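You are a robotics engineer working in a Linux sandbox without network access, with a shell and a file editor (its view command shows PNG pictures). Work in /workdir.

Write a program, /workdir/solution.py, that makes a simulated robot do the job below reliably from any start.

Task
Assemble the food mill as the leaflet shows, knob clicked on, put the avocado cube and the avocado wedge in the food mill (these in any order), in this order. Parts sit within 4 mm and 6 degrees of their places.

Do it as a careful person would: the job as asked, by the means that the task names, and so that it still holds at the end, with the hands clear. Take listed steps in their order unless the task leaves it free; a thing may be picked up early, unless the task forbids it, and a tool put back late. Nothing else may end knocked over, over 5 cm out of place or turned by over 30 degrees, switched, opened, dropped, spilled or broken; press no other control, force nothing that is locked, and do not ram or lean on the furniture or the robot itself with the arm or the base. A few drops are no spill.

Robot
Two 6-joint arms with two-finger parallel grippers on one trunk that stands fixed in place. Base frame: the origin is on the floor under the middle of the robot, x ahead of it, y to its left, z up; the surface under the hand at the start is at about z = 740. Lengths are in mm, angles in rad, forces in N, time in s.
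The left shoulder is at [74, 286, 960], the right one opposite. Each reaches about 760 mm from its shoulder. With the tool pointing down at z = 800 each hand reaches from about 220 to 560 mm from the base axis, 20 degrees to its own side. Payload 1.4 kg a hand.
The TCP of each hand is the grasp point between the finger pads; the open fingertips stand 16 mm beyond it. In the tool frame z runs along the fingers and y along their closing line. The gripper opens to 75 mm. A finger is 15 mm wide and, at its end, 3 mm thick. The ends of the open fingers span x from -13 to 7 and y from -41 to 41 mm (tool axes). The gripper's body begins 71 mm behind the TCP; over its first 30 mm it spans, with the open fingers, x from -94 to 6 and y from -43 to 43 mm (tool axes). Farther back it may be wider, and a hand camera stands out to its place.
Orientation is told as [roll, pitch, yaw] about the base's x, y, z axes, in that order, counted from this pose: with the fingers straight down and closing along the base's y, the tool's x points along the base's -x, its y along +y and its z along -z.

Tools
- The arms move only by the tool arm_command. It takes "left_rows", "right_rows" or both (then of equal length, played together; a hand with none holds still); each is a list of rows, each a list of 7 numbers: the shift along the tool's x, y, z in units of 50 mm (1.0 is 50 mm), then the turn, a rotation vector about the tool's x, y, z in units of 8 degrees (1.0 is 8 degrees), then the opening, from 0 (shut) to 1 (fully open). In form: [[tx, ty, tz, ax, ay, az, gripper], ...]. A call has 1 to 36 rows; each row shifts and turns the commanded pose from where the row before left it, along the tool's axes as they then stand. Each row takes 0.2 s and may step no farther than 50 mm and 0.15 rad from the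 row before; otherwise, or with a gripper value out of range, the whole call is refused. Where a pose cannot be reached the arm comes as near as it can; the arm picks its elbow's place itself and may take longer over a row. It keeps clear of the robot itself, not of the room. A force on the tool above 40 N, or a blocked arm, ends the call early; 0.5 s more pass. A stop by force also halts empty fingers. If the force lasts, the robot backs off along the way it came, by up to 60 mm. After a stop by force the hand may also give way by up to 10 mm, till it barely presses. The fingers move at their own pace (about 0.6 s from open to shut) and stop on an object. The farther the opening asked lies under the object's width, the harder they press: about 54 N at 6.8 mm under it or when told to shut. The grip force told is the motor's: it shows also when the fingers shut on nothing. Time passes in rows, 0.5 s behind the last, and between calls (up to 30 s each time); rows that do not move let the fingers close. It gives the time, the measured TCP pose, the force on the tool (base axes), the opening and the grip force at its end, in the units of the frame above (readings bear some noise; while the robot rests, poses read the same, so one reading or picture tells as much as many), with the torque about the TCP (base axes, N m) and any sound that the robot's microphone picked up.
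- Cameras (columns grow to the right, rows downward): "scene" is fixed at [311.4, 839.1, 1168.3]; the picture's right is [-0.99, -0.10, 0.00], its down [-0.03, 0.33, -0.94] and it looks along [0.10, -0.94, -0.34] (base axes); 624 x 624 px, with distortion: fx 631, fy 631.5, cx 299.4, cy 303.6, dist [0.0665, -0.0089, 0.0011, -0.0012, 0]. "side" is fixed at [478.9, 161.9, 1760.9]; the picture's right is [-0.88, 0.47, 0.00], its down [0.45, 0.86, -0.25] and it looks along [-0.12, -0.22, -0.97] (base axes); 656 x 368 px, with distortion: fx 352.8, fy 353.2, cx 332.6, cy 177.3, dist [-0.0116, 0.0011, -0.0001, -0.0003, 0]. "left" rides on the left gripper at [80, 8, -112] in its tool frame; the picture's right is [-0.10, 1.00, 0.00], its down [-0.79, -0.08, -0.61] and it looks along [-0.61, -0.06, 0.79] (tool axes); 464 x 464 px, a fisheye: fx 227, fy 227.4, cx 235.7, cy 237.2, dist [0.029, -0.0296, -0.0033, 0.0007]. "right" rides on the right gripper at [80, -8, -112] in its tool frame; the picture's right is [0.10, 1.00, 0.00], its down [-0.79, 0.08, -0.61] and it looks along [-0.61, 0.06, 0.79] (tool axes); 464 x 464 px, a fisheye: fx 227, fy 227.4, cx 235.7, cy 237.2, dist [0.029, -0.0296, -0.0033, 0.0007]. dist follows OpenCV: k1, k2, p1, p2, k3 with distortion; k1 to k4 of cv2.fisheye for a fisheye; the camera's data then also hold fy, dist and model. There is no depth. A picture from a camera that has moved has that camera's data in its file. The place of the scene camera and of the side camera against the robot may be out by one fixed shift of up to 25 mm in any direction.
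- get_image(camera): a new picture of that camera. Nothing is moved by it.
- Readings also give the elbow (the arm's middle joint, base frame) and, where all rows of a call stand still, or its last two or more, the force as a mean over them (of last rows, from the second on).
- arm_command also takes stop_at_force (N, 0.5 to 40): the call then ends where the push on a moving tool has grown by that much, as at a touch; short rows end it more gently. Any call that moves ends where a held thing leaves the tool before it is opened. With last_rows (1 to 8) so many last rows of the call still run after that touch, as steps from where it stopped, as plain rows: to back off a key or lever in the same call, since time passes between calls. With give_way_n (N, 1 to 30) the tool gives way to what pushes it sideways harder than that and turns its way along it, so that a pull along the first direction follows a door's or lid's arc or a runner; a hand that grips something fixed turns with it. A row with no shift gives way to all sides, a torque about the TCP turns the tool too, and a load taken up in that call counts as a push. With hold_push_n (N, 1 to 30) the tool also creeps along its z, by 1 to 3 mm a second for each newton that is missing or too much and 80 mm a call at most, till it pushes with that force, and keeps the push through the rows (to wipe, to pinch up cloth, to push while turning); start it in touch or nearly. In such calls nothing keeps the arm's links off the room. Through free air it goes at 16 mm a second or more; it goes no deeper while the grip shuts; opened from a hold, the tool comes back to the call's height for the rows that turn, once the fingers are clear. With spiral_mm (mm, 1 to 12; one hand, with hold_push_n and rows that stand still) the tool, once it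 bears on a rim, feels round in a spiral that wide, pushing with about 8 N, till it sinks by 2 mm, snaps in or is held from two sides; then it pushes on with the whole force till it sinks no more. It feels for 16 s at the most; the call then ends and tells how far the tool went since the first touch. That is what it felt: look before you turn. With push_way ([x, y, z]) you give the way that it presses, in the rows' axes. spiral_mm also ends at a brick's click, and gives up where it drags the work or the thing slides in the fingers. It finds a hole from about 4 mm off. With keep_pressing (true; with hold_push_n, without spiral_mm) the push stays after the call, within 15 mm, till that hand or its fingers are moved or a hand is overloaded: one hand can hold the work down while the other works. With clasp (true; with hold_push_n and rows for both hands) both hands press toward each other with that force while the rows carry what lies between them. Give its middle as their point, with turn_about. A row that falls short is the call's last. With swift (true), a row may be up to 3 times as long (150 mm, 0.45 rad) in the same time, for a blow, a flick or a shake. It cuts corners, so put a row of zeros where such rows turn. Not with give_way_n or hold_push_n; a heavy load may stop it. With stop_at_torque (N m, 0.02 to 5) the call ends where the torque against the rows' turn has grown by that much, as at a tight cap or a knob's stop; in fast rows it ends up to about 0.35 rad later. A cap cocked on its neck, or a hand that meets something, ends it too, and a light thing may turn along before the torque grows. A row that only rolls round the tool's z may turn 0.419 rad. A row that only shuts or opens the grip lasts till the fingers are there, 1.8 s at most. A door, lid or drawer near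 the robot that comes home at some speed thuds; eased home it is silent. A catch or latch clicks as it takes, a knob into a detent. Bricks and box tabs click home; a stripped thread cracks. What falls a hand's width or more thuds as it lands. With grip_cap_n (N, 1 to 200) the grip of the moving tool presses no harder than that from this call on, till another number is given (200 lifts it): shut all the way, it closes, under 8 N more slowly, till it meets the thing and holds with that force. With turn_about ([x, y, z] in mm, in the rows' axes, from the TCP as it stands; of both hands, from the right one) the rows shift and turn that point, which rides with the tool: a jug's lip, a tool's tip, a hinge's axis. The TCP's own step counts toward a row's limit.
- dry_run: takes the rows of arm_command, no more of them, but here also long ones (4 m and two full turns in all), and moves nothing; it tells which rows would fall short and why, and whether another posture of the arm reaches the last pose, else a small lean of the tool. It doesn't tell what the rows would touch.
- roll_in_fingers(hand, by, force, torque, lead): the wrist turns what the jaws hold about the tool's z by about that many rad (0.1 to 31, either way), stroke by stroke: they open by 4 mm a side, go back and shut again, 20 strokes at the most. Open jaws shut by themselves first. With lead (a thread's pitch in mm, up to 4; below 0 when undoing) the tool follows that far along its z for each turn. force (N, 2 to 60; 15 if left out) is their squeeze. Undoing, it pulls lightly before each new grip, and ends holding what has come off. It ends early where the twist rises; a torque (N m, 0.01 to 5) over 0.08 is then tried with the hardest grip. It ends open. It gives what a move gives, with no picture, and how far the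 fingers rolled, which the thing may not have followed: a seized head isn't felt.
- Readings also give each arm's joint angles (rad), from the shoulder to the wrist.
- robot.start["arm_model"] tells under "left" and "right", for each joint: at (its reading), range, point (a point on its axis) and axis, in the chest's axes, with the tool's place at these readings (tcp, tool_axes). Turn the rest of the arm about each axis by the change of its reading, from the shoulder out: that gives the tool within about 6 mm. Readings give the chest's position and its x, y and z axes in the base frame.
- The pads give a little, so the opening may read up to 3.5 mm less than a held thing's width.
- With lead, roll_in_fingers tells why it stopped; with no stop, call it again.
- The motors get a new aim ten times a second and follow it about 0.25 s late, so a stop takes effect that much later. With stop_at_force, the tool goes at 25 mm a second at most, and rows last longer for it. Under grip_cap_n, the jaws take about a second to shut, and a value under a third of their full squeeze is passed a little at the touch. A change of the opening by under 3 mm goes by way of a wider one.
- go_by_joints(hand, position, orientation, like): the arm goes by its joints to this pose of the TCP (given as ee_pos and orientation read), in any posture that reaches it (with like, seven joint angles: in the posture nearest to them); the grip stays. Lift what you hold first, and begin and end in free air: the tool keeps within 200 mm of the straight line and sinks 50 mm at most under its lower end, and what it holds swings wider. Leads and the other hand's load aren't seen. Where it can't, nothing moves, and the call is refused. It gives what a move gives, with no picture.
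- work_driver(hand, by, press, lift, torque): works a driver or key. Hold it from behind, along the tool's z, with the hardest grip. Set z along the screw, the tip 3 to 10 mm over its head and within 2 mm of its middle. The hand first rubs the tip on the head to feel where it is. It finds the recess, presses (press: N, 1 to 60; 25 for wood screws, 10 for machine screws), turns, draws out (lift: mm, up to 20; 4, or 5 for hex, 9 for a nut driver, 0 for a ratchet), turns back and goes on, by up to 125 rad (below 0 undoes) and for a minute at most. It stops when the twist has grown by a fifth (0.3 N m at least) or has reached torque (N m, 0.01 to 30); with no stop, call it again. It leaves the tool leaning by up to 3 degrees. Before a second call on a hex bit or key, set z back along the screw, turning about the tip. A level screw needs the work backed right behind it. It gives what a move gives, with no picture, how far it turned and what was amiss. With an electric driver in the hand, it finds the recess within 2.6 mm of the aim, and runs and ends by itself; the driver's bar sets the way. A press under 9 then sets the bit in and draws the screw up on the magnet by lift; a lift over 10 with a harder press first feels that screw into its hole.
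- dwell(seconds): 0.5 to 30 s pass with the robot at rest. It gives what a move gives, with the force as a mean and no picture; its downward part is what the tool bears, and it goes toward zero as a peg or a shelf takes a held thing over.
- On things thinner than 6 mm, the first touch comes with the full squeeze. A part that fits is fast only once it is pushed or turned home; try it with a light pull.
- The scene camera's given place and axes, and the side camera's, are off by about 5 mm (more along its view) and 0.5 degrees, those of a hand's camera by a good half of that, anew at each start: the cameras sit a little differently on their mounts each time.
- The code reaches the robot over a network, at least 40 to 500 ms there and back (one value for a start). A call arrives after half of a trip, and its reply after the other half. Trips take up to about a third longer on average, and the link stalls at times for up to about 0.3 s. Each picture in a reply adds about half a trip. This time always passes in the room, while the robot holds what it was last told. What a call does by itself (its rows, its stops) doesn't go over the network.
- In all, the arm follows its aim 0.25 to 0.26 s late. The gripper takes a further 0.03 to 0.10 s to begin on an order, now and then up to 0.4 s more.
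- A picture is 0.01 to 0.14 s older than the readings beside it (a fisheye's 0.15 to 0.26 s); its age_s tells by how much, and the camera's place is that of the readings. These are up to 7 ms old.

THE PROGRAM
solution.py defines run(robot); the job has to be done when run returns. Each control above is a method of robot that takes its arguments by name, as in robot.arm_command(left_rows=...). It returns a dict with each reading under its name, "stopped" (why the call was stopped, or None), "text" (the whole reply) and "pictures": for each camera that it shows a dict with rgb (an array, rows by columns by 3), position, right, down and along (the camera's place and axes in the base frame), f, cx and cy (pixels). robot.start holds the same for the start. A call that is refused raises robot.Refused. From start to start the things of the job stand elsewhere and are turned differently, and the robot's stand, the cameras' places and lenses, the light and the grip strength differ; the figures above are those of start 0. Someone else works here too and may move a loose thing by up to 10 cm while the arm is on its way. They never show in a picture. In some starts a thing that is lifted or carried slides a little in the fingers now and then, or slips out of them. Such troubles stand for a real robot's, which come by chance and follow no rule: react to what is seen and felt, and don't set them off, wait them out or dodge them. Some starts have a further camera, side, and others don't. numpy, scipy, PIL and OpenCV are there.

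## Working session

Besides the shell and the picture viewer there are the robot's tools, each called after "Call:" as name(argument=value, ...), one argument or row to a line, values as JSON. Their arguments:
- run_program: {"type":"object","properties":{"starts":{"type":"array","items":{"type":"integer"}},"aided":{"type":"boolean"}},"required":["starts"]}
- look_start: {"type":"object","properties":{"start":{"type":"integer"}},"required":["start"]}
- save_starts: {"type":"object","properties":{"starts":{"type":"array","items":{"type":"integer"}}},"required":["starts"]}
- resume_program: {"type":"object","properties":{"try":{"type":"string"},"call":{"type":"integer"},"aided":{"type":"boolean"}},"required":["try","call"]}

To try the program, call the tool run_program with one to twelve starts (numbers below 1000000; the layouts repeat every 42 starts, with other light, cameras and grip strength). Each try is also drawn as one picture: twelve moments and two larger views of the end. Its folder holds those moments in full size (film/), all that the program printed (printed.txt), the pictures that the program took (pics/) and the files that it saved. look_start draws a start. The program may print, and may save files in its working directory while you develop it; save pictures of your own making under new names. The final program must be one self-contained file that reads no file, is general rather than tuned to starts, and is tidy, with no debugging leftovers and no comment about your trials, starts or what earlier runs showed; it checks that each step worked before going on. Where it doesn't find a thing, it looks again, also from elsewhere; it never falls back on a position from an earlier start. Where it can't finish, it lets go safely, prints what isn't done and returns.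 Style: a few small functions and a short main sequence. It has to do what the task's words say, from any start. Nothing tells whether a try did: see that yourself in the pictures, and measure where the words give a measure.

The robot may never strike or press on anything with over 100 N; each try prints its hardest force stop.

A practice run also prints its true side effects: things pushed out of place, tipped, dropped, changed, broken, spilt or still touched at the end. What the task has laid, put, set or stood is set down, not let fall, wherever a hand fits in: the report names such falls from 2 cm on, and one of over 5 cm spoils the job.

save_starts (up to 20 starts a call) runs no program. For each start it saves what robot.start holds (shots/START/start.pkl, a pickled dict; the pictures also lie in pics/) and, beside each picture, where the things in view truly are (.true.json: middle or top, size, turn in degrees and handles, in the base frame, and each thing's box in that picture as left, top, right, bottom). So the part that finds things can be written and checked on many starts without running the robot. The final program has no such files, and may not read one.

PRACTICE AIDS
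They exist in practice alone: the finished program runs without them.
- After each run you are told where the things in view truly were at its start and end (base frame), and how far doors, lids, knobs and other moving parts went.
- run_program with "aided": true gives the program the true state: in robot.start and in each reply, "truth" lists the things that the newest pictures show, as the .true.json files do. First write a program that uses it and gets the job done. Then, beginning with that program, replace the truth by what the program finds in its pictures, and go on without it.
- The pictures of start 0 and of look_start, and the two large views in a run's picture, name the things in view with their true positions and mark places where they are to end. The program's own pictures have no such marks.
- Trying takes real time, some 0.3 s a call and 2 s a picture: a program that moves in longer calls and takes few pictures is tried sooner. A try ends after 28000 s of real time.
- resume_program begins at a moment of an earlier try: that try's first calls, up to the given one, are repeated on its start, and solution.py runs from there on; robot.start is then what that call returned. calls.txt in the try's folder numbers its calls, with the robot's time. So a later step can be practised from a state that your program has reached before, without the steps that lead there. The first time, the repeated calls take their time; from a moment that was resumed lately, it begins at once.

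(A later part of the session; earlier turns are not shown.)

```bash
cd /workdir; cat src/a_base.py src/b_edges.py src/c_hand.py
```

```text
import cv2
import numpy as np
from scipy import ndimage
from scipy.optimize import least_squares
from scipy.spatial import cKDTree
from scipy.spatial.transform import Rotation

TABLE = 740.0
UP = np.array([0.0, 0.0, 1.0])


class Trouble(Exception):
    """A step that did not work out."""


# ---------------------------------------------------------------- poses (4 x 4 matrices, mm)

def pose(at=(0, 0, 0), turn=np.eye(3)):
    at = np.asarray(at, float)
    out = np.zeros(np.broadcast_shapes(at.shape[:-1], turn.shape[:-2]) + (4, 4))
    out[..., :3, :3], out[..., :3, 3], out[..., 3, 3] = turn, at, 1
    return out


def spin(axis, angle):
    """Turn about the axis 'x', 'y' or 'z'."""
    i, j = {'x': (1, 2), 'y': (2, 0), 'z': (0, 1)}[axis]
    out = np.tile(np.eye(4), np.shape(angle) + (1, 1))
    out[..., i, i] = out[..., j, j] = np.cos(angle)
    out[..., j, i], out[..., i, j] = np.sin(angle), -np.sin(angle)
    return out


def nudge(six):
    """Pose from a shift in mm and a rotation vector in degrees."""
    six = np.asarray(six, float)
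    turn = Rotation.from_rotvec(six[..., 3:].reshape(-1, 3), degrees=True).as_matrix()
    return pose(six[..., :3], turn.reshape(six.shape[:-1] + (3, 3)))


def six(frame):
    """Shift in mm and rotation vector in degrees of a pose."""
    turn = Rotation.from_matrix(frame[..., :3, :3].reshape(-1, 3, 3)).as_rotvec(degrees=True)
    return np.concatenate([frame[..., :3, 3], turn.reshape(frame.shape[:-2] + (3,))], -1)


def about(point, frame):
    """The same move, made about another point."""
    return pose(point) @ frame @ pose(-np.asarray(point))


def lifted(frame, height):
    return pose(np.multiply.outer(height, UP)) @ frame


def apply(frame, points):
    return points @ np.swapaxes(frame[..., :3, :3], -1, -2) + frame[..., None, :3, 3]


def unit(vector):
    return vector / (norm(vector, axis=-1, keepdims=True) + 1e-12)


def wrap(angle):
    return (angle + np.pi) % (2 * np.pi) - np.pi


def azimuth(vector):
    return np.arctan2(vector[..., 1], vector[..., 0])


def pointing(at, heading, pitch=0.0):
    """Tool pose: fingers down, then tipped by pitch toward heading; the camera trails behind."""
    return pose(at) @ spin('z', heading) @ spin('y', np.pi - np.asarray(pitch))


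def grid(*axes):
    return np.stack(np.meshgrid(*axes, indexing='ij'), -1).reshape(-1, len(axes))


def rising(value, low, high):
    return np.clip((value - low) / (high - low), 0, 1)


inv, norm = np.linalg.inv, np.linalg.norm

# ---------------------------------------------------------------- arm kinematics

UPPER_ARM, FOREARM, FOREARM_BEND, WRIST = 264.0, 252.24, 0.2402, 74.0
HAND = np.array([44.0, 0.0, 166.3])


def links(side, q):
    """Frames at shoulder, elbow, forearm's end, wrist and TCP. side is 1 (right) or -1 (left)."""
    q = np.moveaxis(q, -1, 0)
    shoulder = pose([60, -300 * side, 960]) @ spin('z', side * q[0]) @ pose([20, 0, 0])
    elbow = shoulder @ spin('y', q[1]) @ pose(UPPER_ARM * UP)
    end = elbow @ spin('y', q[2] - FOREARM_BEND) @ pose(FOREARM * UP)
    wrist = end @ spin('y', q[3] + FOREARM_BEND) @ pose(WRIST * UP)
    tcp = wrist @ spin('x', side * (q[4] - np.pi / 2)) @ spin('z', side * q[5]) @ pose(HAND)
    return shoulder, elbow, end, wrist, tcp


def forward(side, q):
    return links(side, q)[-1]


def inverse(side, tcp):
    """Joint angles for a TCP pose, elbow up; nan where it is out of reach."""
    wrist = tcp[..., :3, 3] - tcp[..., :3, :3] @ HAND - [60, -300 * side, 960]
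    swing = azimuth(wrist)
    local = spin('z', -swing) @ tcp
    slope = np.arctan2(local[..., 0, 2], local[..., 2, 2]) % (2 * np.pi)
    lean = -np.arcsin(np.clip(local[..., 1, 2], -1, 1))
    roll = np.arctan2(local[..., 1, 0], local[..., 1, 1])
    out = np.hypot(wrist[..., 0], wrist[..., 1]) - 20 - WRIST * np.sin(slope)
    up = wrist[..., 2] - WRIST * np.cos(slope)
    cosine = (out ** 2 + up ** 2 - UPPER_ARM ** 2 - FOREARM ** 2) / (2 * UPPER_ARM * FOREARM)
    bend = np.arccos(np.where(np.abs(cosine) < 1, cosine, np.nan))
    lift = np.arctan2(out, up) - np.arctan2(FOREARM * np.sin(bend), UPPER_ARM + FOREARM * cosine)
    elbow = bend + FOREARM_BEND
    return np.stack([side * swing, lift, elbow, slope - lift - elbow, side * lean + np.pi / 2, side * roll], -1)


# ---------------------------------------------------------------- pictures

def picture_frame(picture):
    axes = np.array([picture['right'], picture['down'], picture['along']]).T
    return pose(picture['position'], Rotation.from_matrix(axes).as_matrix())


class View:
    """A hand camera's picture with the joint readings q, their error, and the camera's pose, sure within play (mm)."""

    def __init__(self, picture, arm, play=0.0):
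        self.arm, self.width, self.rgb, self.play = arm, arm.width, picture['rgb'], play
        self.q = inverse(arm.side, picture_frame(picture) @ inv(arm.stated))
        self.correct(arm.offset)
        self.focal = np.array([picture['f'], picture['fy']])
        self.centre = np.array([picture['cx'], picture['cy']])
        self.lens = np.r_[np.asarray(picture['dist'])[::-1], 1.0]
        self.clear = np.ones(self.rgb.shape[:2], np.uint8)

    def camera(self, error):
        return forward(self.arm.side, self.q + error) @ self.arm.mount

    def correct(self, error):
        self.error, self.frame = error, self.camera(error)
        self.eye, self.tool = self.frame[:3, 3], self.frame @ inv(self.arm.mount)

    def project(self, points):
        local = (points - self.eye) @ self.frame[:3, :3]
        side = np.hypot(local[..., 0], local[..., 1]) + 1e-9
        angle = np.minimum(np.arctan2(side, local[..., 2]), 1.3)
        return local[..., :2] * (angle * np.polyval(self.lens, angle ** 2) / side)[..., None] * self.focal + self.centre

    def lab(self, pixels):
        rgb = sample(self.rgb, pixels).astype(np.float32) / 255
        return cv2.cvtColor(rgb.reshape(1, -1, 3), cv2.COLOR_RGB2Lab).reshape(rgb.shape)

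    def rays(self, pixels):
        """Directions of these pixels in the camera's axes."""
        flat = (pixels - self.centre) / self.focal
        angle = radius = norm(flat, axis=-1, keepdims=True)
        for _ in range(8):
            angle = np.minimum(radius / np.polyval(self.lens, angle ** 2), 1.3)
        return np.concatenate([unit(flat) * np.sin(angle), np.cos(angle)], -1)


def sample(image, pixels, blend=cv2.INTER_LINEAR):
    """Values of a picture at any array of pixel places; 0 outside."""
    flat = pixels.reshape(-1, 2).astype(np.float32)
    table = np.pad(flat, ((0, 512 - len(flat) % 512), (0, 0))).reshape(-1, 512, 2)
    values = cv2.remap(image, table, None, blend)
    return values.reshape(table.size // 2, -1)[:len(flat)].reshape(pixels.shape[:-1] + image.shape[2:])


def tones(view):
    """Redness, yellowness and lightness of each pixel, as logarithms."""
    red, green, blue = np.log(cv2.GaussianBlur(view.rgb.astype(np.float32), (0, 0), 0.6) + 6).transpose(2, 0, 1)
    return np.dstack([red - green, green - blue, (red + green + blue) / 3])


def wood_tone(views):
    """The counter's tones in one camera's pictures; all colours are judged against them."""
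    seen = np.vstack([tones(view)[::4, ::4].reshape(-1, 3) for view in views])
    return np.median(seen[(np.abs(seen - [0.27, 0.4, 5.2]) < [0.13, 0.2, 0.5]).all(1)], 0)


WOOD, RED, GREEN, YELLOW, BLUE, GREY, BLACK, EDGE = range(8)


def colours(view):
    """How surely each pixel has each colour, or lies on an edge."""
    tone = (tones(view) - view.arm.wood).astype(np.float32)
    red, yellow, light = tone.transpose(2, 0, 1)
    red = np.where(view.rgb[..., 0] > 251, np.maximum(red, 0), red)
    black = rising(light, -0.55, -0.85) * rising(red, 0.25, 0.1)
    grey = rising(red + yellow, -0.1, -0.3) * rising(red + yellow, -1.0, -0.8)
    slope = norm(np.dstack([cv2.Sobel(tone, -1, 1, 0), cv2.Sobel(tone, -1, 0, 1)]), axis=2)
    return np.dstack([
        rising(np.abs(red), 0.2, 0.12) * rising(yellow, -0.2, -0.1) * rising(yellow, 0.32, 0.2) * rising(light, -0.7, -0.5),
        rising(red, 0.3, 0.5) * rising(yellow, 0.05, -0.1) * rising(yellow, -0.6, -0.5),
        rising(red, -0.2, -0.32) * rising(yellow, -0.05, 0.1),
        rising(yellow, 0.15, 0.3) * rising(np.abs(red + 0.05), 0.25, 0.18) * rising(light, -0.8, -0.6),
        rising(red + yellow, -0.85, -1.05),
        grey * (1 - black), np.maximum(black, grey), rising(slope, 0.08, 0.5)])
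# ---------------------------------------------------------------- shapes, and fitting them to pictures

LIGHTER, LESS_RED, LESS_GREEN, ANY_EDGE = np.array([[1.0, 0, 0], [0, -1, 0], [0, 0.6, -0.8], [0, 0, 0]])


def along(line, step):
    """Evenly spaced points on a line given by its corners."""
    line = np.asarray(line, float)
    run = np.r_[0, np.cumsum(norm(np.diff(line, axis=0), axis=1))]
    marks = np.union1d(np.linspace(0, run[-1], int(run[-1] / step) + 2), run if len(line) < 12 else [])
    return np.stack([np.interp(marks, run, column) for column in line.T], -1)


def ring(radius, z, count=64):
    angle = np.linspace(0, 2 * np.pi, count + 1)
    return np.stack([radius * np.cos(angle), radius * np.sin(angle), z + 0 * angle], -1)


def lathe(*profile, step=2.0):
    """Points on a turned body, from (radius, z) pairs."""
    return np.vstack([ring(r, z, max(int(6.3 * r / step), int(48 / step))) for r, z in along(profile, step)])


def rounded(length, width, corner, z):
    """Outline of a rectangle with round corners."""
    circle = ring(corner, z, 32)[:-1]
    line = circle + np.repeat([[1, 1, 0], [-1, 1, 0], [-1, -1, 0], [1, -1, 0]], 8, 0) * (np.array([length, width, 0]) / 2 - corner)
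    return np.vstack([line, line[:1]])


def block(low, high, corner=0.0, step=2.0):
    """Points on a box with round edges."""
    points = grid(*[np.linspace(a, b, int((b - a) / step) + 2) for a, b in zip(low, high)])
    points = points[(np.isclose(points, low) | np.isclose(points, high)).any(1)]
    core = np.clip(points, np.add(low, corner), np.subtract(high, corner))
    return core + corner * unit(points - core)


class Shape:
    """Pieces (surface points, colour, edge) and lines (corners, edge). A convex piece has an edge:
    the colour step (Lab) across its outline."""

    def __init__(self, pieces, lines=()):
        self.pieces, self.lines = pieces, list(lines)
        self.skin = np.vstack([points for points, _, _ in pieces])
        self.middle = (self.skin.min(0) + self.skin.max(0)) / 2
        self.size = norm(self.skin - self.middle, axis=1).max()

    def outline(self, view, frame, spacing=1.5):
        """Points on the edges that a view could show, their directions, and their colour steps."""
        lines, eye = list(self.lines), apply(inv(frame), view.eye[None])[0]
        for points, _, edge in self.pieces:
            if edge is not None:
                local = (points - eye) @ np.linalg.svd((points[::7].mean(0) - eye)[None])[2].T
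                corners = cv2.convexHull((1000 * local[:, 1:] / local[:, :1]).astype(np.float32), returnPoints=False)[:, 0]
                line = points[np.r_[corners, corners[0]]]
                pixels = view.project(apply(frame, line)).astype(np.float32)
                lines.append((line if cv2.contourArea(pixels, True) > 0 else line[::-1], edge))
        found = []
        for line, edge in lines:
            run = np.r_[0, np.cumsum(norm(np.diff(view.project(apply(frame, line)), axis=0), axis=1))]
            marks = np.arange(spacing / 2, run[-1], spacing)
            before, after = (np.stack([np.interp(marks + d, run, column) for column in line.T], -1) for d in (-0.3, 0.3))
            found.append(np.hstack([(before + after) / 2, unit(after - before), np.tile(edge, (len(marks), 1))]))
        return np.vstack(found)


def depth_picture(view, points):
    """For each pixel, how far it is to the nearest of these surface points."""
    depth = np.full(view.clear.shape, 1e4, np.float32)
    pixels = np.round(view.project(points)).astype(int)
    inside = ((pixels >= 0) & (pixels < depth.shape[::-1])).all(1)
    np.minimum.at(depth, (pixels[inside, 1], pixels[inside, 0]), norm(points[inside] - view.eye, axis=1).astype(np.float32))
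    return cv2.dilate(cv2.erode(depth, np.ones((5, 5))), np.ones((7, 7)))


def visible(view, points, depth):
    pixels = view.project(points)
    return (sample(view.clear, pixels) > 0) & (sample(depth, pixels, cv2.INTER_NEAREST) > norm(points - view.eye, axis=-1) - 5)


def edge_profiles(view, frame, outline, offsets):
    """Pixels and normals of an outline, and the edge strength at these offsets along the normals."""
    points, directions, edges = np.hsplit(outline, 3)
    pixels = view.project(apply(frame, points))
    way = unit(view.project(apply(frame, points + 0.1 * directions)) - pixels)
    normals = np.stack([way[..., 1], -way[..., 0]], -1)
    places = pixels[..., None, :] + offsets[:, None] * normals[..., None, :]
    change = view.lab(places + 0.8 * normals[..., None, :]) - view.lab(places - 0.8 * normals[..., None, :])
    signed = np.maximum(np.sum(change * edges[:, None], -1), 0)
    return pixels, normals, np.where(edges.any(1)[:, None], signed, norm(change * [0.7, 1, 1], axis=-1))


def nearest_edges(view, frame, outline, reach):
    """The edge in the picture that goes with each point of an outline, its normal, and a weight."""
    offsets = np.arange(-reach - 0.5, reach + 0.75, 0.5)
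    pixels, normals, strength = edge_profiles(view, frame, outline, offsets)
    strength = ndimage.gaussian_filter(strength, (0.7, 0.7))
    left, middle, right = strength[:, :-2], strength[:, 1:-1], strength[:, 2:]
    merit = middle / (middle + 8) * np.exp(-0.5 * (offsets[1:-1] / reach) ** 2) * ((middle >= left) & (middle >= right))
    best = np.arange(len(pixels)), merit.argmax(1)
    bend = np.maximum(2 * middle[best] - left[best] - right[best], 1e-3)
    offset = offsets[1:-1][best[1]] + np.clip(0.25 * (right[best] - left[best]) / bend, -0.25, 0.25)
    weight = (merit[best] > 0) * middle[best] ** 2 / (middle[best] ** 2 + 9)
    return pixels + offset[:, None] * normals, normals, weight


def fit(shapes, views, place, spread, reaches=(4, 3, 2, 1.5), others=None):
    """Move shapes onto the edges in the views. place(x, i, j) is the pose of shape i in view j for the
    numbers x, which start at 0 and are trusted within spread; others are points that may hide edges in each view.
    Gives x, and for each shape and view how many outline points lie on edges and how many there are."""
    spread = np.asarray(spread, float) + 1e-4
    x, steps = np.zeros(len(spread)), np.vstack([np.zeros(len(spread)), 0.01 * np.eye(len(spread))])
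    for reach in reaches:
        found = []
        for j, view in enumerate(views):
            frames = [place(x + steps, i, j) for i in range(len(shapes))]
            depth = depth_picture(view, np.vstack((others or [])[j:j + 1] + [apply(f[0], s.skin) for s, f in zip(shapes, frames)]))
            for i, (shape, frame) in enumerate(zip(shapes, frames)):
                outline = shape.outline(view, frame[0])
                outline = outline[visible(view, apply(frame[0], outline[:, :3]), depth)]
                if len(outline):
                    edges, normals, weight = nearest_edges(view, frame[0], outline, reach)
                    misses = np.sum((view.project(apply(frame, outline[:, :3])) - edges) * normals, -1)
                    found.append(np.vstack([0 * weight + i * len(views) + j, weight, misses[0], 100 * (misses[1:] - misses[0])]))
        found = np.hstack(found + [np.zeros((3 + len(x), 0))])
        (slot, weight, miss), slope, change = found[:3], found[3:], np.zeros(len(x))
        for width in (reach, reach / 2, reach / 3, reach / 4):
            trust = weight / (1 + ((miss + change @ slope) / width) ** 2) ** 2
            change = -np.linalg.solve(slope * trust @ slope.T + np.diag(spread ** -2.0), slope @ (trust * miss) + x / spread ** 2)
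        x = x + change
    counts = [np.bincount(slot.astype(int), w, len(shapes) * len(views)) for w in (weight * (np.abs(miss + change @ slope) < 0.8), None)]
    return x, *np.reshape(counts, (2, len(shapes), len(views)))


def edge_score(view, frames, outline, reach=1.0):
    """How well an outline lies on edges at each of these poses."""
    strength = edge_profiles(view, frames, outline, np.array([-reach, 0, reach]))[2].max(-1)
    return np.mean(strength / (strength + 8), -1)
# ---------------------------------------------------------------- the hand's shape, in the tool frame

FINGER = np.array([  # z, x of the back, thickness; the front is at x = 7
    [15, -6, 2.5], [8, -12.5, 3.5], [0, -20, 5], [-10, -28, 6.6], [-16, -33, 8.6], [-26, -43, 12.9],
    [-34, -53, 16.2], [-42, -66, 19.5], [-50, -85, 22], [-54, -94, 23], [-70, -94, 24]])
FINGER_EDGE = np.array([  # the open finger's outline as the hand's own camera sees it
    [7, 57.0, -42], [7, 53.7, -34], [7, 49.95, -25], [7, 46.1, -16], [7, 44.15, -10], [7, 42.45, 0], [7, 41.0, 8],
    [7, 39.8, 14.4], [7, 37.5, 14.4], [-4.3, 37.5, 14.4], [-6.4, 37.5, 12], [-13.8, 37.5, 4], [-19.7, 37.5, -4],
    [-25.9, 37.5, -14], [-33.7, 37.5, -26]])
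OPEN_FINGERS = Shape([(FINGER_EDGE, BLACK, None)], [(FINGER_EDGE[::-1], LIGHTER), (FINGER_EDGE * [1, -1, 1], LIGHTER)])


def hand_solids(width):
    """Convex pieces: slices of both fingers, then the slide, the body and the wrist."""
    cuts = [grid([back, 7], [width / 2, width / 2 + thick], [z]) for z, back, thick in FINGER]
    slices = [np.vstack(pair) * [1, side, 1] for pair in zip(cuts, cuts[1:]) for side in (1, -1)]
    return slices + [grid([-92, 7], [-width / 2 - 24, width / 2 + 24], [-72, -62]), grid([-94, 6], [-45, 45], [-100, -70]),
                     np.vstack([ring(31, -95, 16), ring(31, -200, 16)]) - [HAND[0], 0, 0]]


def finger_skins(width, step):
    z = np.arange(15, -66, -step)
    back, thick = (np.interp(-z, -FINGER[:, 0], FINGER[:, k]) for k in (1, 2))
    finger = np.vstack([grid(np.linspace(b, 7, int(2 + (7 - b) / step / 2)), [width / 2, width / 2 + t], [h]) for h, b, t in zip(z, back, thick)])
    return np.vstack([finger, finger * [1, -1, 1]])


def hand_skin(width):
    """Points on the fingers, and with some room to spare on the body, the wrist and the camera."""
    side = max(47, width / 2 + 26)
    return np.vstack([finger_skins(width, 4), block([-96, -side, -100], [9, side, -62], 4, 11),
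                      lathe((36, -112), (36, -200), step=15) - [HAND[0], 0, 0], along([[0, 0, -112], [60, 0, -112]], 8),
                      block([60, -27, -132], [100, 27, -92], 20, 9)])


def mask_hands(view, *hands):
    """Mark the black corners of a view, and these hands (pose, opening), as not usable."""
    hidden = np.ones(view.clear.shape, np.uint8)
    cv2.circle(hidden, tuple(view.centre.astype(int)), 240, 0, -1)
    for tool, width in hands:
        for solid in hand_solids(width):
            hull = cv2.convexHull(view.project(apply(tool, solid)).astype(np.float32))
            cv2.fillConvexPoly(hidden, np.round(hull).astype(np.int32), 1)
    view.clear = 1 - cv2.dilate(hidden, np.ones((4, 4)), borderValue=1, borderType=cv2.BORDER_CONSTANT)


def find_mount(views):
    """The camera's true pose on the hand, from where the open fingers show in these views."""
    stated, first = views[0].arm.stated, views[0]
    tries = stated @ nudge(grid(*[np.arange(-7.5, 8, 1.5)] * 2, np.arange(-12, 13, 1.5), [0], [0], [0]))
    outline = OPEN_FINGERS.outline(first, first.tool, 6)
    rough = tries[edge_score(first, first.frame @ inv(tries), outline).argmax()]
    x = fit([OPEN_FINGERS], views, lambda x, i, j: views[j].frame @ inv(rough @ nudge(x)), [3, 3, 3, 0.1, 0.1, 0.1])[0]
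    return rough @ nudge(x)
```

```bash
cd /workdir; cat src/d_map.py src/e_things.py src/f_search.py
```

```text
# ---------------------------------------------------------------- self-calibration from matched features

PLAY = np.radians([0.2, 0.15, 0.15, 0.2, 0.3, 0.25])
WORK_AREA = np.array([[150, -520], [760, 520]])


def counter_grid(step, z=TABLE):
    x, y = (np.arange(low, high, step) for low, high in WORK_AREA.T)
    return grid(x, y, [z]).reshape(len(x), len(y), 3)


def add_features(view):
    grey = cv2.cvtColor(view.rgb, cv2.COLOR_RGB2GRAY)
    sift = cv2.SIFT_create(contrastThreshold=0.012, edgeThreshold=8, enable_precise_upscale=True)
    keys, codes = sift.detectAndCompute(grey, cv2.erode(view.clear, np.ones((9, 9))))
    small = [i for i, key in enumerate(keys) if key.size < 9]
    view.spots = view.rays(np.array([keys[i].pt for i in small]).reshape(-1, 2))
    view.codes = np.sqrt(codes[small] / codes[small].sum(1, keepdims=True)) if small else np.zeros((0, 128))


def add_grain(view):
    """The counter's wood grain as seen from straight above, and where a whole patch of it shows."""
    places = counter_grid(1.5)
    pixels = view.project(places)
    light = np.log(sample(view.rgb.astype(np.float32).sum(2), pixels) + 10)
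    steep = norm(places - view.eye, axis=-1) < 1.8 * (view.eye[2] - TABLE)
    wood = (sample(colours(view)[..., WOOD] * view.clear, pixels) > 0.3) & steep
    view.grain = cv2.GaussianBlur(light, (0, 0), 1.2) - cv2.GaussianBlur(light, (0, 0), 4)
    view.grain_clear = ndimage.minimum_filter(wood, 37, mode='constant')
    view.grain_frame = view.frame


def grain_rays(view, cells):
    return unit(apply(inv(view.grain_frame), np.c_[WORK_AREA[0] + 1.5 * cells, np.full(len(cells), TABLE)]))


def match_grain(a, b):
    """Rays of the patches of counter that two views share."""
    found = []
    for row, column in 16 * np.argwhere((a.grain_clear & b.grain_clear)[::16, ::16]):
        if min(row, column, len(a.grain) - row - 1, len(a.grain[0]) - column - 1) < 24:
            continue
        score = cv2.matchTemplate(b.grain[row - 24:row + 25, column - 24:column + 25],
                                  a.grain[row - 14:row + 15, column - 14:column + 15], cv2.TM_CCOEFF_NORMED)
        r, c = np.unravel_index(score.argmax(), score.shape)
        if score[r, c] > 0.65 and 0 < r < 20 and 0 < c < 20:
            slope = np.array([score[r + 1, c] - score[r - 1, c], score[r, c + 1] - score[r, c - 1]]) / 2
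            bend = 2 * score[r, c] - np.array([score[r + 1, c] + score[r - 1, c], score[r, c + 1] + score[r, c - 1]])
            if bend.min() > 0.02:
                found.append([row, column, *(slope / bend + [row + r - 10, column + c - 10])])
    found = np.reshape(found, (-1, 4))
    return grain_rays(a, found[:, :2]), grain_rays(b, found[:, 2:])


def match_features(a, b, limit):
    """Rays of the features that two views share."""
    if min(len(a.codes), len(b.codes)) < 3:
        return np.zeros((0, 3)), np.zeros((0, 3))
    likeness = a.codes @ b.codes.T
    best, rows = likeness.argmax(1), np.arange(len(likeness))
    second, first = np.partition(likeness, -2, axis=1)[:, -2:].T
    good = (likeness.argmax(0)[best] == rows) & (1 - first < 0.56 * (1 - second))
    good &= np.abs(skew(a.frame, a.spots, b.frame, b.spots[best])) < limit
    return a.spots[good], b.spots[best[good]]


def turned(frames, rays):
    return (frames[..., :3, :3] @ rays[..., None])[..., 0]


def skew(frames_a, rays_a, frames_b, rays_b):
    """How far (px) two rays are from meeting."""
    b, base = turned(frames_b, rays_b), frames_b[..., :3, 3] - frames_a[..., :3, 3]
    cross_a, cross_b = np.cross(base, turned(frames_a, rays_a)), np.cross(base, b)
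    return 227 * np.sum(cross_a * b, -1) / np.sqrt(np.sum(cross_a ** 2 + cross_b ** 2, -1) + 1)


def land(frames, rays, z=TABLE):
    """Where rays meet a level plane."""
    eye, way = frames[..., :3, 3], turned(frames, rays)
    return eye + way * (z - eye[..., 2:]) / way[..., 2:]


def apart_on_counter(frames_a, rays_a, frames_b, rays_b):
    gap = (land(frames_a, rays_a) - land(frames_b, rays_b))[..., :2] * [0.7, 0.4]
    return gap.reshape(gap.shape[:-2] + (-1,))


class Atlas:
    """All pictures so far. What they share tells how far each joint is from its reading."""

    def __init__(self):
        self.views, self.ties = [], []

    def add(self, view, limit):
        add_features(view)
        gaps = [norm(old.eye - view.eye) for old in self.views]
        unlike = [gap + 200 * norm(old.frame[:3, :3] - view.frame[:3, :3]) for old, gap in zip(self.views, gaps)]
        for i in [i for i in np.argsort(unlike) if gaps[i] > 30][:8]:
            self.ties.append((i, len(self.views), skew, *match_features(self.views[i], view, limit)))
        self.views.append(view)

    def anchor(self, first=0):
        """Tie the views from first on to the counter's plane by its grain."""
        for view in self.views[first:]:
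            add_grain(view)
        self.ties += [(i, j, apart_on_counter, *match_grain(self.views[i], self.views[j]))
                      for i, j, measure, _, _ in self.ties if j >= first and measure is skew]

    def adjust(self, widths, first=0):
        """Solve for the joint errors of the views from first on; widths (px) damp false matches."""
        ties = [tie for tie in self.ties if tie[1] >= first and len(tie[3])]
        free, steps = self.views[first:], np.vstack([np.zeros(6), 1e-4 * np.eye(6)])
        for width in widths:
            stiff, pull = self.expectation(free, first == 0)
            frames = {k: self.views[k].camera(self.views[k].error + steps)[:, None] for tie in ties for k in tie[:2]}
            for i, j, measure, rays_i, rays_j in ties:
                a, b = frames[i], frames[j]
                miss = measure(a[0], rays_i, b[0], rays_j)
                slope = 1e4 * (np.vstack([measure(a[1:], rays_i, b[0], rays_j), measure(a[0], rays_i, b[1:], rays_j)]) - miss)
                slots = (6 * (np.array([[i], [j]]) - first) + np.arange(6)).ravel()
                slope, slots = slope[slots >= 0], slots[slots >= 0]
                trust = 4 / (1 + (miss / width) ** 2) ** 2 / max(1, width ** 2)
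                stiff[np.ix_(slots, slots)] += slope * trust @ slope.T
                pull[slots] += slope @ (trust * miss)
            for view, change in zip(free, np.linalg.solve(stiff, pull).reshape(-1, 6)):
                view.correct(view.error - change)

    @staticmethod
    def expectation(views, learn):
        """Joint errors lie near each arm's offsets, or near each other while those are being learnt."""
        same = np.array([[a.arm is b.arm for b in views] for a in views])
        cover = np.kron(np.eye(len(views)), np.diag(PLAY ** 2)) + learn * np.kron(same, np.radians(3) ** 2 * np.eye(6))
        stiff = inv(cover)
        return stiff, stiff @ np.ravel([view.error - (not learn) * view.arm.offset for view in views])
# ---------------------------------------------------------------- the things (origin under the middle, z up)

class Thing(Shape):
    """A shape with a name and a pose. Its first piece is the one that stands out most in pictures.
    lies are the tilts that it may be found at, besides upright; rests the tilts and rolls at which it stays put."""

    def __init__(self, name, pieces, lines=(), lies=(), rests=((0, 0),)):
        super().__init__(pieces, [(line, ANY_EDGE) for line in lines])
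        self.name, self.lies, self.rests, self.frame = name, lies, rests, None
        terms = [(points, colour) for points, colour, _ in pieces if colour is not None]
        terms += [(np.vstack([along(line, 2) for line in lines]), EDGE)] if len(lines) else []
        marks, rng, skin = [], np.random.default_rng(0), cKDTree(self.skin)
        for points, colour in terms:
            halo = points + 8 * unit(points - points.mean(0))
            halo = halo[np.argsort(-skin.query(halo)[0])[:len(halo) // 2]]
            marks += [np.c_[rng.choice(spots, 48), np.full((48, 2), [colour, sign])] for spots, sign in ((points, 1), (halo, -0.7 * (colour != WOOD)))]
        self.marks = np.stack(marks, 1).reshape(-1, 5)

    @property
    def centre(self):
        return apply(self.frame, self.middle[None])[0]


def blade(radius, angle):
    return np.stack([radius * np.cos(angle), radius * np.sin(angle), 1 + 17.7 * (angle / np.pi - 0.5)], -1)


def chunk(length, taper):
    """A piece of avocado: widest at the top, and thinner toward its ends."""
    x, y, z = block([-10.75, -length / 2, 0], [10.75, length / 2, 23.3], 4).T
    end, flare = taper * (2 * y / length) ** 2, 0.88 + z / 95
    return np.stack([x * (1 - end) * flare, y * (1 if taper else flare), z + end * (10.5 - 1.3 * z)], -1)


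POST_TOP, TUBE_TOP, RIM, SEAT = 106.0, 70.5, 68.0, 4.0
ANY_WAY, END_OR_SIDE = range(5, 125, 5), [(0, 0), *grid([90], range(0, 360, 10))]
HALF_TURN = np.linspace(0.5, 1.5, 64) * np.pi
CRANK_GRIP = lathe(*[(9.7 - 4.4 * s * s, 83.5 + 13.5 * s) for s in np.linspace(-1, 1, 13)]) + [48.6, 0, 0]

BASIN = Thing('basin', [(lathe((42, 0), (58, 18), (68, 44), (71, 66)), YELLOW, None), (lathe((50, 66), (66, 70)), GREY, None),
                        (lathe((0, 4), (42, 4), step=3), None, None)],
              [ring(72.5, 72), ring(67, 72)])
HOPPER = Thing('hopper', [(block([90, -11.5, 54], [152, 11.5, 68], 3), RED, LESS_RED), (block([74, -8, 60], [90, 8, 64]), None, None),
                          (lathe((40, SEAT), (45.6, SEAT), (46, 18), (71.6, RIM), (76, RIM), (60, 40)), None, None),
                          (lathe((60, 40), (76, 36.5), (64, 36), (64, 27), (53, 27), (48, 18), (48, 0)), None, None)],
               [ring(76, RIM), ring(71.6, RIM), ring(40, SEAT), ring(76, 36.5), ring(48, 0)])
DISC = Thing('disc', [(lathe((0, 2), (44.5, 2)), GREY, None), (lathe((3.5, 8), (3.5, POST_TOP), (0, POST_TOP)), None, ANY_EDGE),
                      (lathe((7, 0), (7, 5)), None, None)], [ring(44.5, 2)], ANY_WAY)
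PADDLE = Thing('paddle', [(CRANK_GRIP, RED, LESS_RED), (lathe((8.8, 0), (8.8, TUBE_TOP), (4.4, TUBE_TOP)), GREY, ANY_EDGE),
                          (blade(*grid(np.arange(9, 42.5, 1.5), HALF_TURN).T), GREY, None),
                          (block([9, -6, 66], [54, 6, 70]), GREY, None)],
               [np.vstack([blade(12, HALF_TURN[:1]), blade(42, HALF_TURN), blade(12, HALF_TURN[-1:])]), ring(4.4, TUBE_TOP)],
               ANY_WAY, [(56, 0)])
SPRING = Thing('spring', [(lathe((7.2, 0), (7.2, 20)), GREY, ANY_EDGE), (lathe((6, 0), (6, 20)), EDGE, None)], [], [90], END_OR_SIDE)
KNOB = Thing('knob', [(lathe((5, 0), (9.5, 0), (11.4, 1.9), (11.4, 16.1), (9.5, 18), (0, 18)), BLACK, LIGHTER)],
             [], [25, 40, 55, 70, 90, 90, 90], END_OR_SIDE)
CUBE = Thing('avocado cube', [(chunk(28, 0), GREEN, LESS_GREEN)])
WEDGE = Thing('avocado wedge', [(chunk(47, 0.4), GREEN, LESS_GREEN)])
DISH = Thing('dish', [(along(rounded(116, 60, 14, 5), 2), BLUE, None), (along(rounded(122, 66, 17, 9), 2), None, None),
                      (block([-55, -27, 3], [55, 27, 4]), None, None)], [rounded(126, 70, 19, 9)])
BOARD = Thing('board', [(along(rounded(150, 100, 10, 12), 2), EDGE, None), (block([-74, -49, 11], [74, 49, 12]), WOOD, None),
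                        (lathe((3.5, 12), (3.5, 34)) - [28, 0, 0], EDGE, None), (lathe((3.5, 12), (3.5, 22)) + [52, -28, 0], EDGE, None)],
              [rounded(150, 100, 10, 10)])
THINGS = [BASIN, HOPPER, DISH, BOARD, DISC, PADDLE, WEDGE, CUBE, KNOB, SPRING]
# ---------------------------------------------------------------- finding the things

def blend(views, pictures, places):
    """Mean of what the views show at these places; a picture's last channel is its weight."""
    total = np.float32(0)
    for view, picture in zip(views, pictures):
        nearness = np.minimum(1, (250 / norm(places - view.eye, axis=-1, keepdims=True)) ** 3).astype(np.float32)
        total = total + nearness * sample(picture, view.project(places))
    return total[..., :-1] / (total[..., -1:] + 10)


def weighted(picture, weight):
    return (255 * np.dstack([picture, np.ones(weight.shape)]) * weight[..., None]).astype(np.uint8)


class Volume:
    """For each small cell of the space over the counter, the mean colours that the views show in its direction."""
    CELL = np.array([3.0, 3.0, 4.0])

    def __init__(self, views):
        self.low, self.views = np.r_[WORK_AREA[0], TABLE - 4], views
        pictures = [weighted(colours(view), view.clear) for view in views]
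        self.cells = np.stack([blend(views, pictures, counter_grid(3, z)).astype(np.float16) for z in TABLE + np.arange(-4, 112, 4)], 2)
        self.find_counter()

    def find_counter(self):
        """The cells over the counter, and how far each lies behind the foot of the leaflets that lean at its back."""
        wood = ndimage.binary_opening(self.cells[:, :, 1, WOOD] > 0.6, np.ones((3, 3)))
        labels = ndimage.label(wood)[0]
        wood, rows = wood & (np.bincount(labels.ravel())[labels] > 1000), np.arange(len(wood))[:, None]
        hull = cv2.convexHull(np.argwhere(wood)[:, ::-1].astype(np.int32))
        self.counter = cv2.fillConvexPoly(np.zeros(wood.shape, np.uint8), hull, 1) > 0
        foot = ndimage.median_filter((wood * rows).max(0), 51)
        self.behind = 3 * np.maximum(rows - np.where(self.counter.any(0) & (foot > 110), foot, len(rows)), 0)
        self.counter = ndimage.binary_erosion(self.counter & (self.behind == 0))

    def match(self, thing, places, count=None):
        """How well the colours at these places of a thing's marks agree with it."""
        colour, sign = thing.marks[:count, 3].astype(int), thing.marks[:count, 4]
        i, j, k = (np.clip((places[..., n] - self.low[n]) / self.CELL[n] + 0.5, 0, self.cells.shape[n] - 1).astype(np.int32)
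                   for n in range(3))
        return (self.cells[i, j, k, colour] * (self.counter[i, j] | (sign < 0) | (thing is HOPPER))).astype(np.float32) @ sign / (sign > 0).sum()

    def draw_cells(self, thing, heights, rng):
        """Random places at these heights where a patch of the thing's main colour stands out."""
        layers = self.cells[..., int(thing.marks[0, 3])].astype(np.float32).transpose(2, 0, 1)
        weight = np.maximum(layers - ndimage.uniform_filter(layers, (1, 13, 13)), 0) ** 3 * (self.counter | (thing is HOPPER)) + 1e-9
        sums = np.cumsum(weight, dtype=float)
        ends = np.r_[0, sums.reshape(len(layers), -1)[:, -1]]
        k = np.clip(np.round((heights - self.low[2]) / self.CELL[2]).astype(int), 0, len(layers) - 1)
        _, i, j = np.unravel_index(np.searchsorted(sums, rng.uniform(ends[k], ends[k + 1])), layers.shape)
        return np.c_[np.c_[i, j] * self.CELL[:2] + self.low[:2], heights]


def guesses(thing, volume, floors, tilts, rng, count=100000):
    """Poses at which a thing, resting at one of these heights, agrees with the colours: best first."""
    yaw, roll = rng.uniform(-np.pi, np.pi, (2, 3000))
    turns = (spin('z', yaw) @ spin('y', np.radians(rng.choice(tilts, 3000))) @ spin('z', roll)).astype(np.float32)
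    marks, lowest = apply(turns, thing.marks[:, :3]), (turns[:, 2, :3] @ thing.skin[::len(thing.skin) // 400 + 1].T).min(1)
    which = rng.integers(3000, size=count)
    keys = marks[:, ::len(thing.marks) // 48]
    key = keys.mean(1)[which] if keys[0].std(0).max() < 20 else keys[which, rng.integers(48, size=count)]
    z = rng.choice(floors, count) - lowest[which]
    at = volume.draw_cells(thing, z + key[:, 2], rng) - key
    for number, keep in ((16, 12000), (64, 2000), (None, 2000)):
        best = np.argsort(-volume.match(thing, at[:, None] + marks[which, :number], number))[:keep]
        at, which = at[best], which[best]
    frames = distinct(thing, pose(at) @ turns[which], 30)
    freedom = np.array([1, 1, 0.3, 0, 0, 50 / thing.size]) + (len(tilts) > 1) * np.array([0, 0, 0.5, 1, 1, 0])
    for step in (4, 3, 3, 2, 2, 1.5, 1):
        moves = rng.normal(0, step, (len(frames), 20, 6)) * freedom * (np.arange(20) > 0)[:, None]
        tries = about(apply(frames, thing.middle[None]), nudge(moves)) @ frames[:, None]
        scores = volume.match(thing, apply(tries, thing.marks[:, :3]))
        frames = tries[np.arange(len(frames)), scores.argmax(1)]
    return frames[np.argsort(-scores.max(1))]


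def distinct(thing, frames, count):
    """The first poses that differ from those before them in place or turn."""
    axis = frames[:, :3, 1 if thing in (CUBE, WEDGE) else 2]
    keys = np.hstack([apply(frames, thing.middle[None])[:, 0] / 14, 2 * (axis[:, None] * axis[..., None]).reshape(-1, 9)])
    kept, left = [], np.arange(len(frames))
    while len(left) and len(kept) < count:
        kept.append(left[0])
        left = left[norm(keys[left] - keys[left[0]], axis=1) > 1]
    return frames[kept]


def best_views(views, thing, frame, count):
    points = apply(frame, thing.skin[::len(thing.skin) // 50])
    worth = [np.mean(sample(view.clear, view.project(points))) ** 2 / norm(points.mean(0) - view.eye) for view in views]
    return [views[i] for i in np.argsort(worth)[::-1][:count] if worth[i] > 0]


def refine(thing, frame, views, reaches=(4, 3, 2, 1.5)):
    """A thing's pose from its edges, starting at frame, and the share of its outline that lies on edges."""
    centre, tilt = apply(frame, thing.middle[None])[0], 10 * (frame[2, 2] < 0.999 or len(thing.lies) > 1) + 0.1

    def place(x, i, j):
        return pose(x[..., 6 + 3 * j:9 + 3 * j]) @ about(centre, nudge(x[..., :6])) @ frame

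    spread = np.r_[6, 6, 3, tilt, tilt, 15, np.repeat([view.play for view in views], 3)]
    x, hits, counts = fit([thing], views, place, spread, reaches)
    return about(centre, nudge(x[:6])) @ frame, hits.sum() / (counts.sum() + 10)


def find(thing, volume, floors):
    """The pose at which a thing shows best, and the share of its outline that shows there."""
    others = cKDTree(obstacles(thing)[::3])
    best, rng = (0, 0, None), np.random.default_rng(0)
    for _ in range(4):
        for tilts in [[0]] + [thing.lies] * bool(thing.lies):
            frames = guesses(thing, volume, floors, tilts, rng)
            frames = frames[others.query(apply(frames, thing.middle[None])[:, 0])[0] > 6]
            for frame in distinct(thing, frames, 5 if thing.size < 35 else 3):
                frame, share = refine(thing, frame, best_views(volume.views, thing, frame, 5))
                score = share ** 2 * volume.match(thing, apply(frame, thing.marks[:, :3]))
                best = max(best, (score, share, frame), key=lambda entry: entry[0])
        if best[1] > 0.65:
            break
    return best[2], best[1]
```

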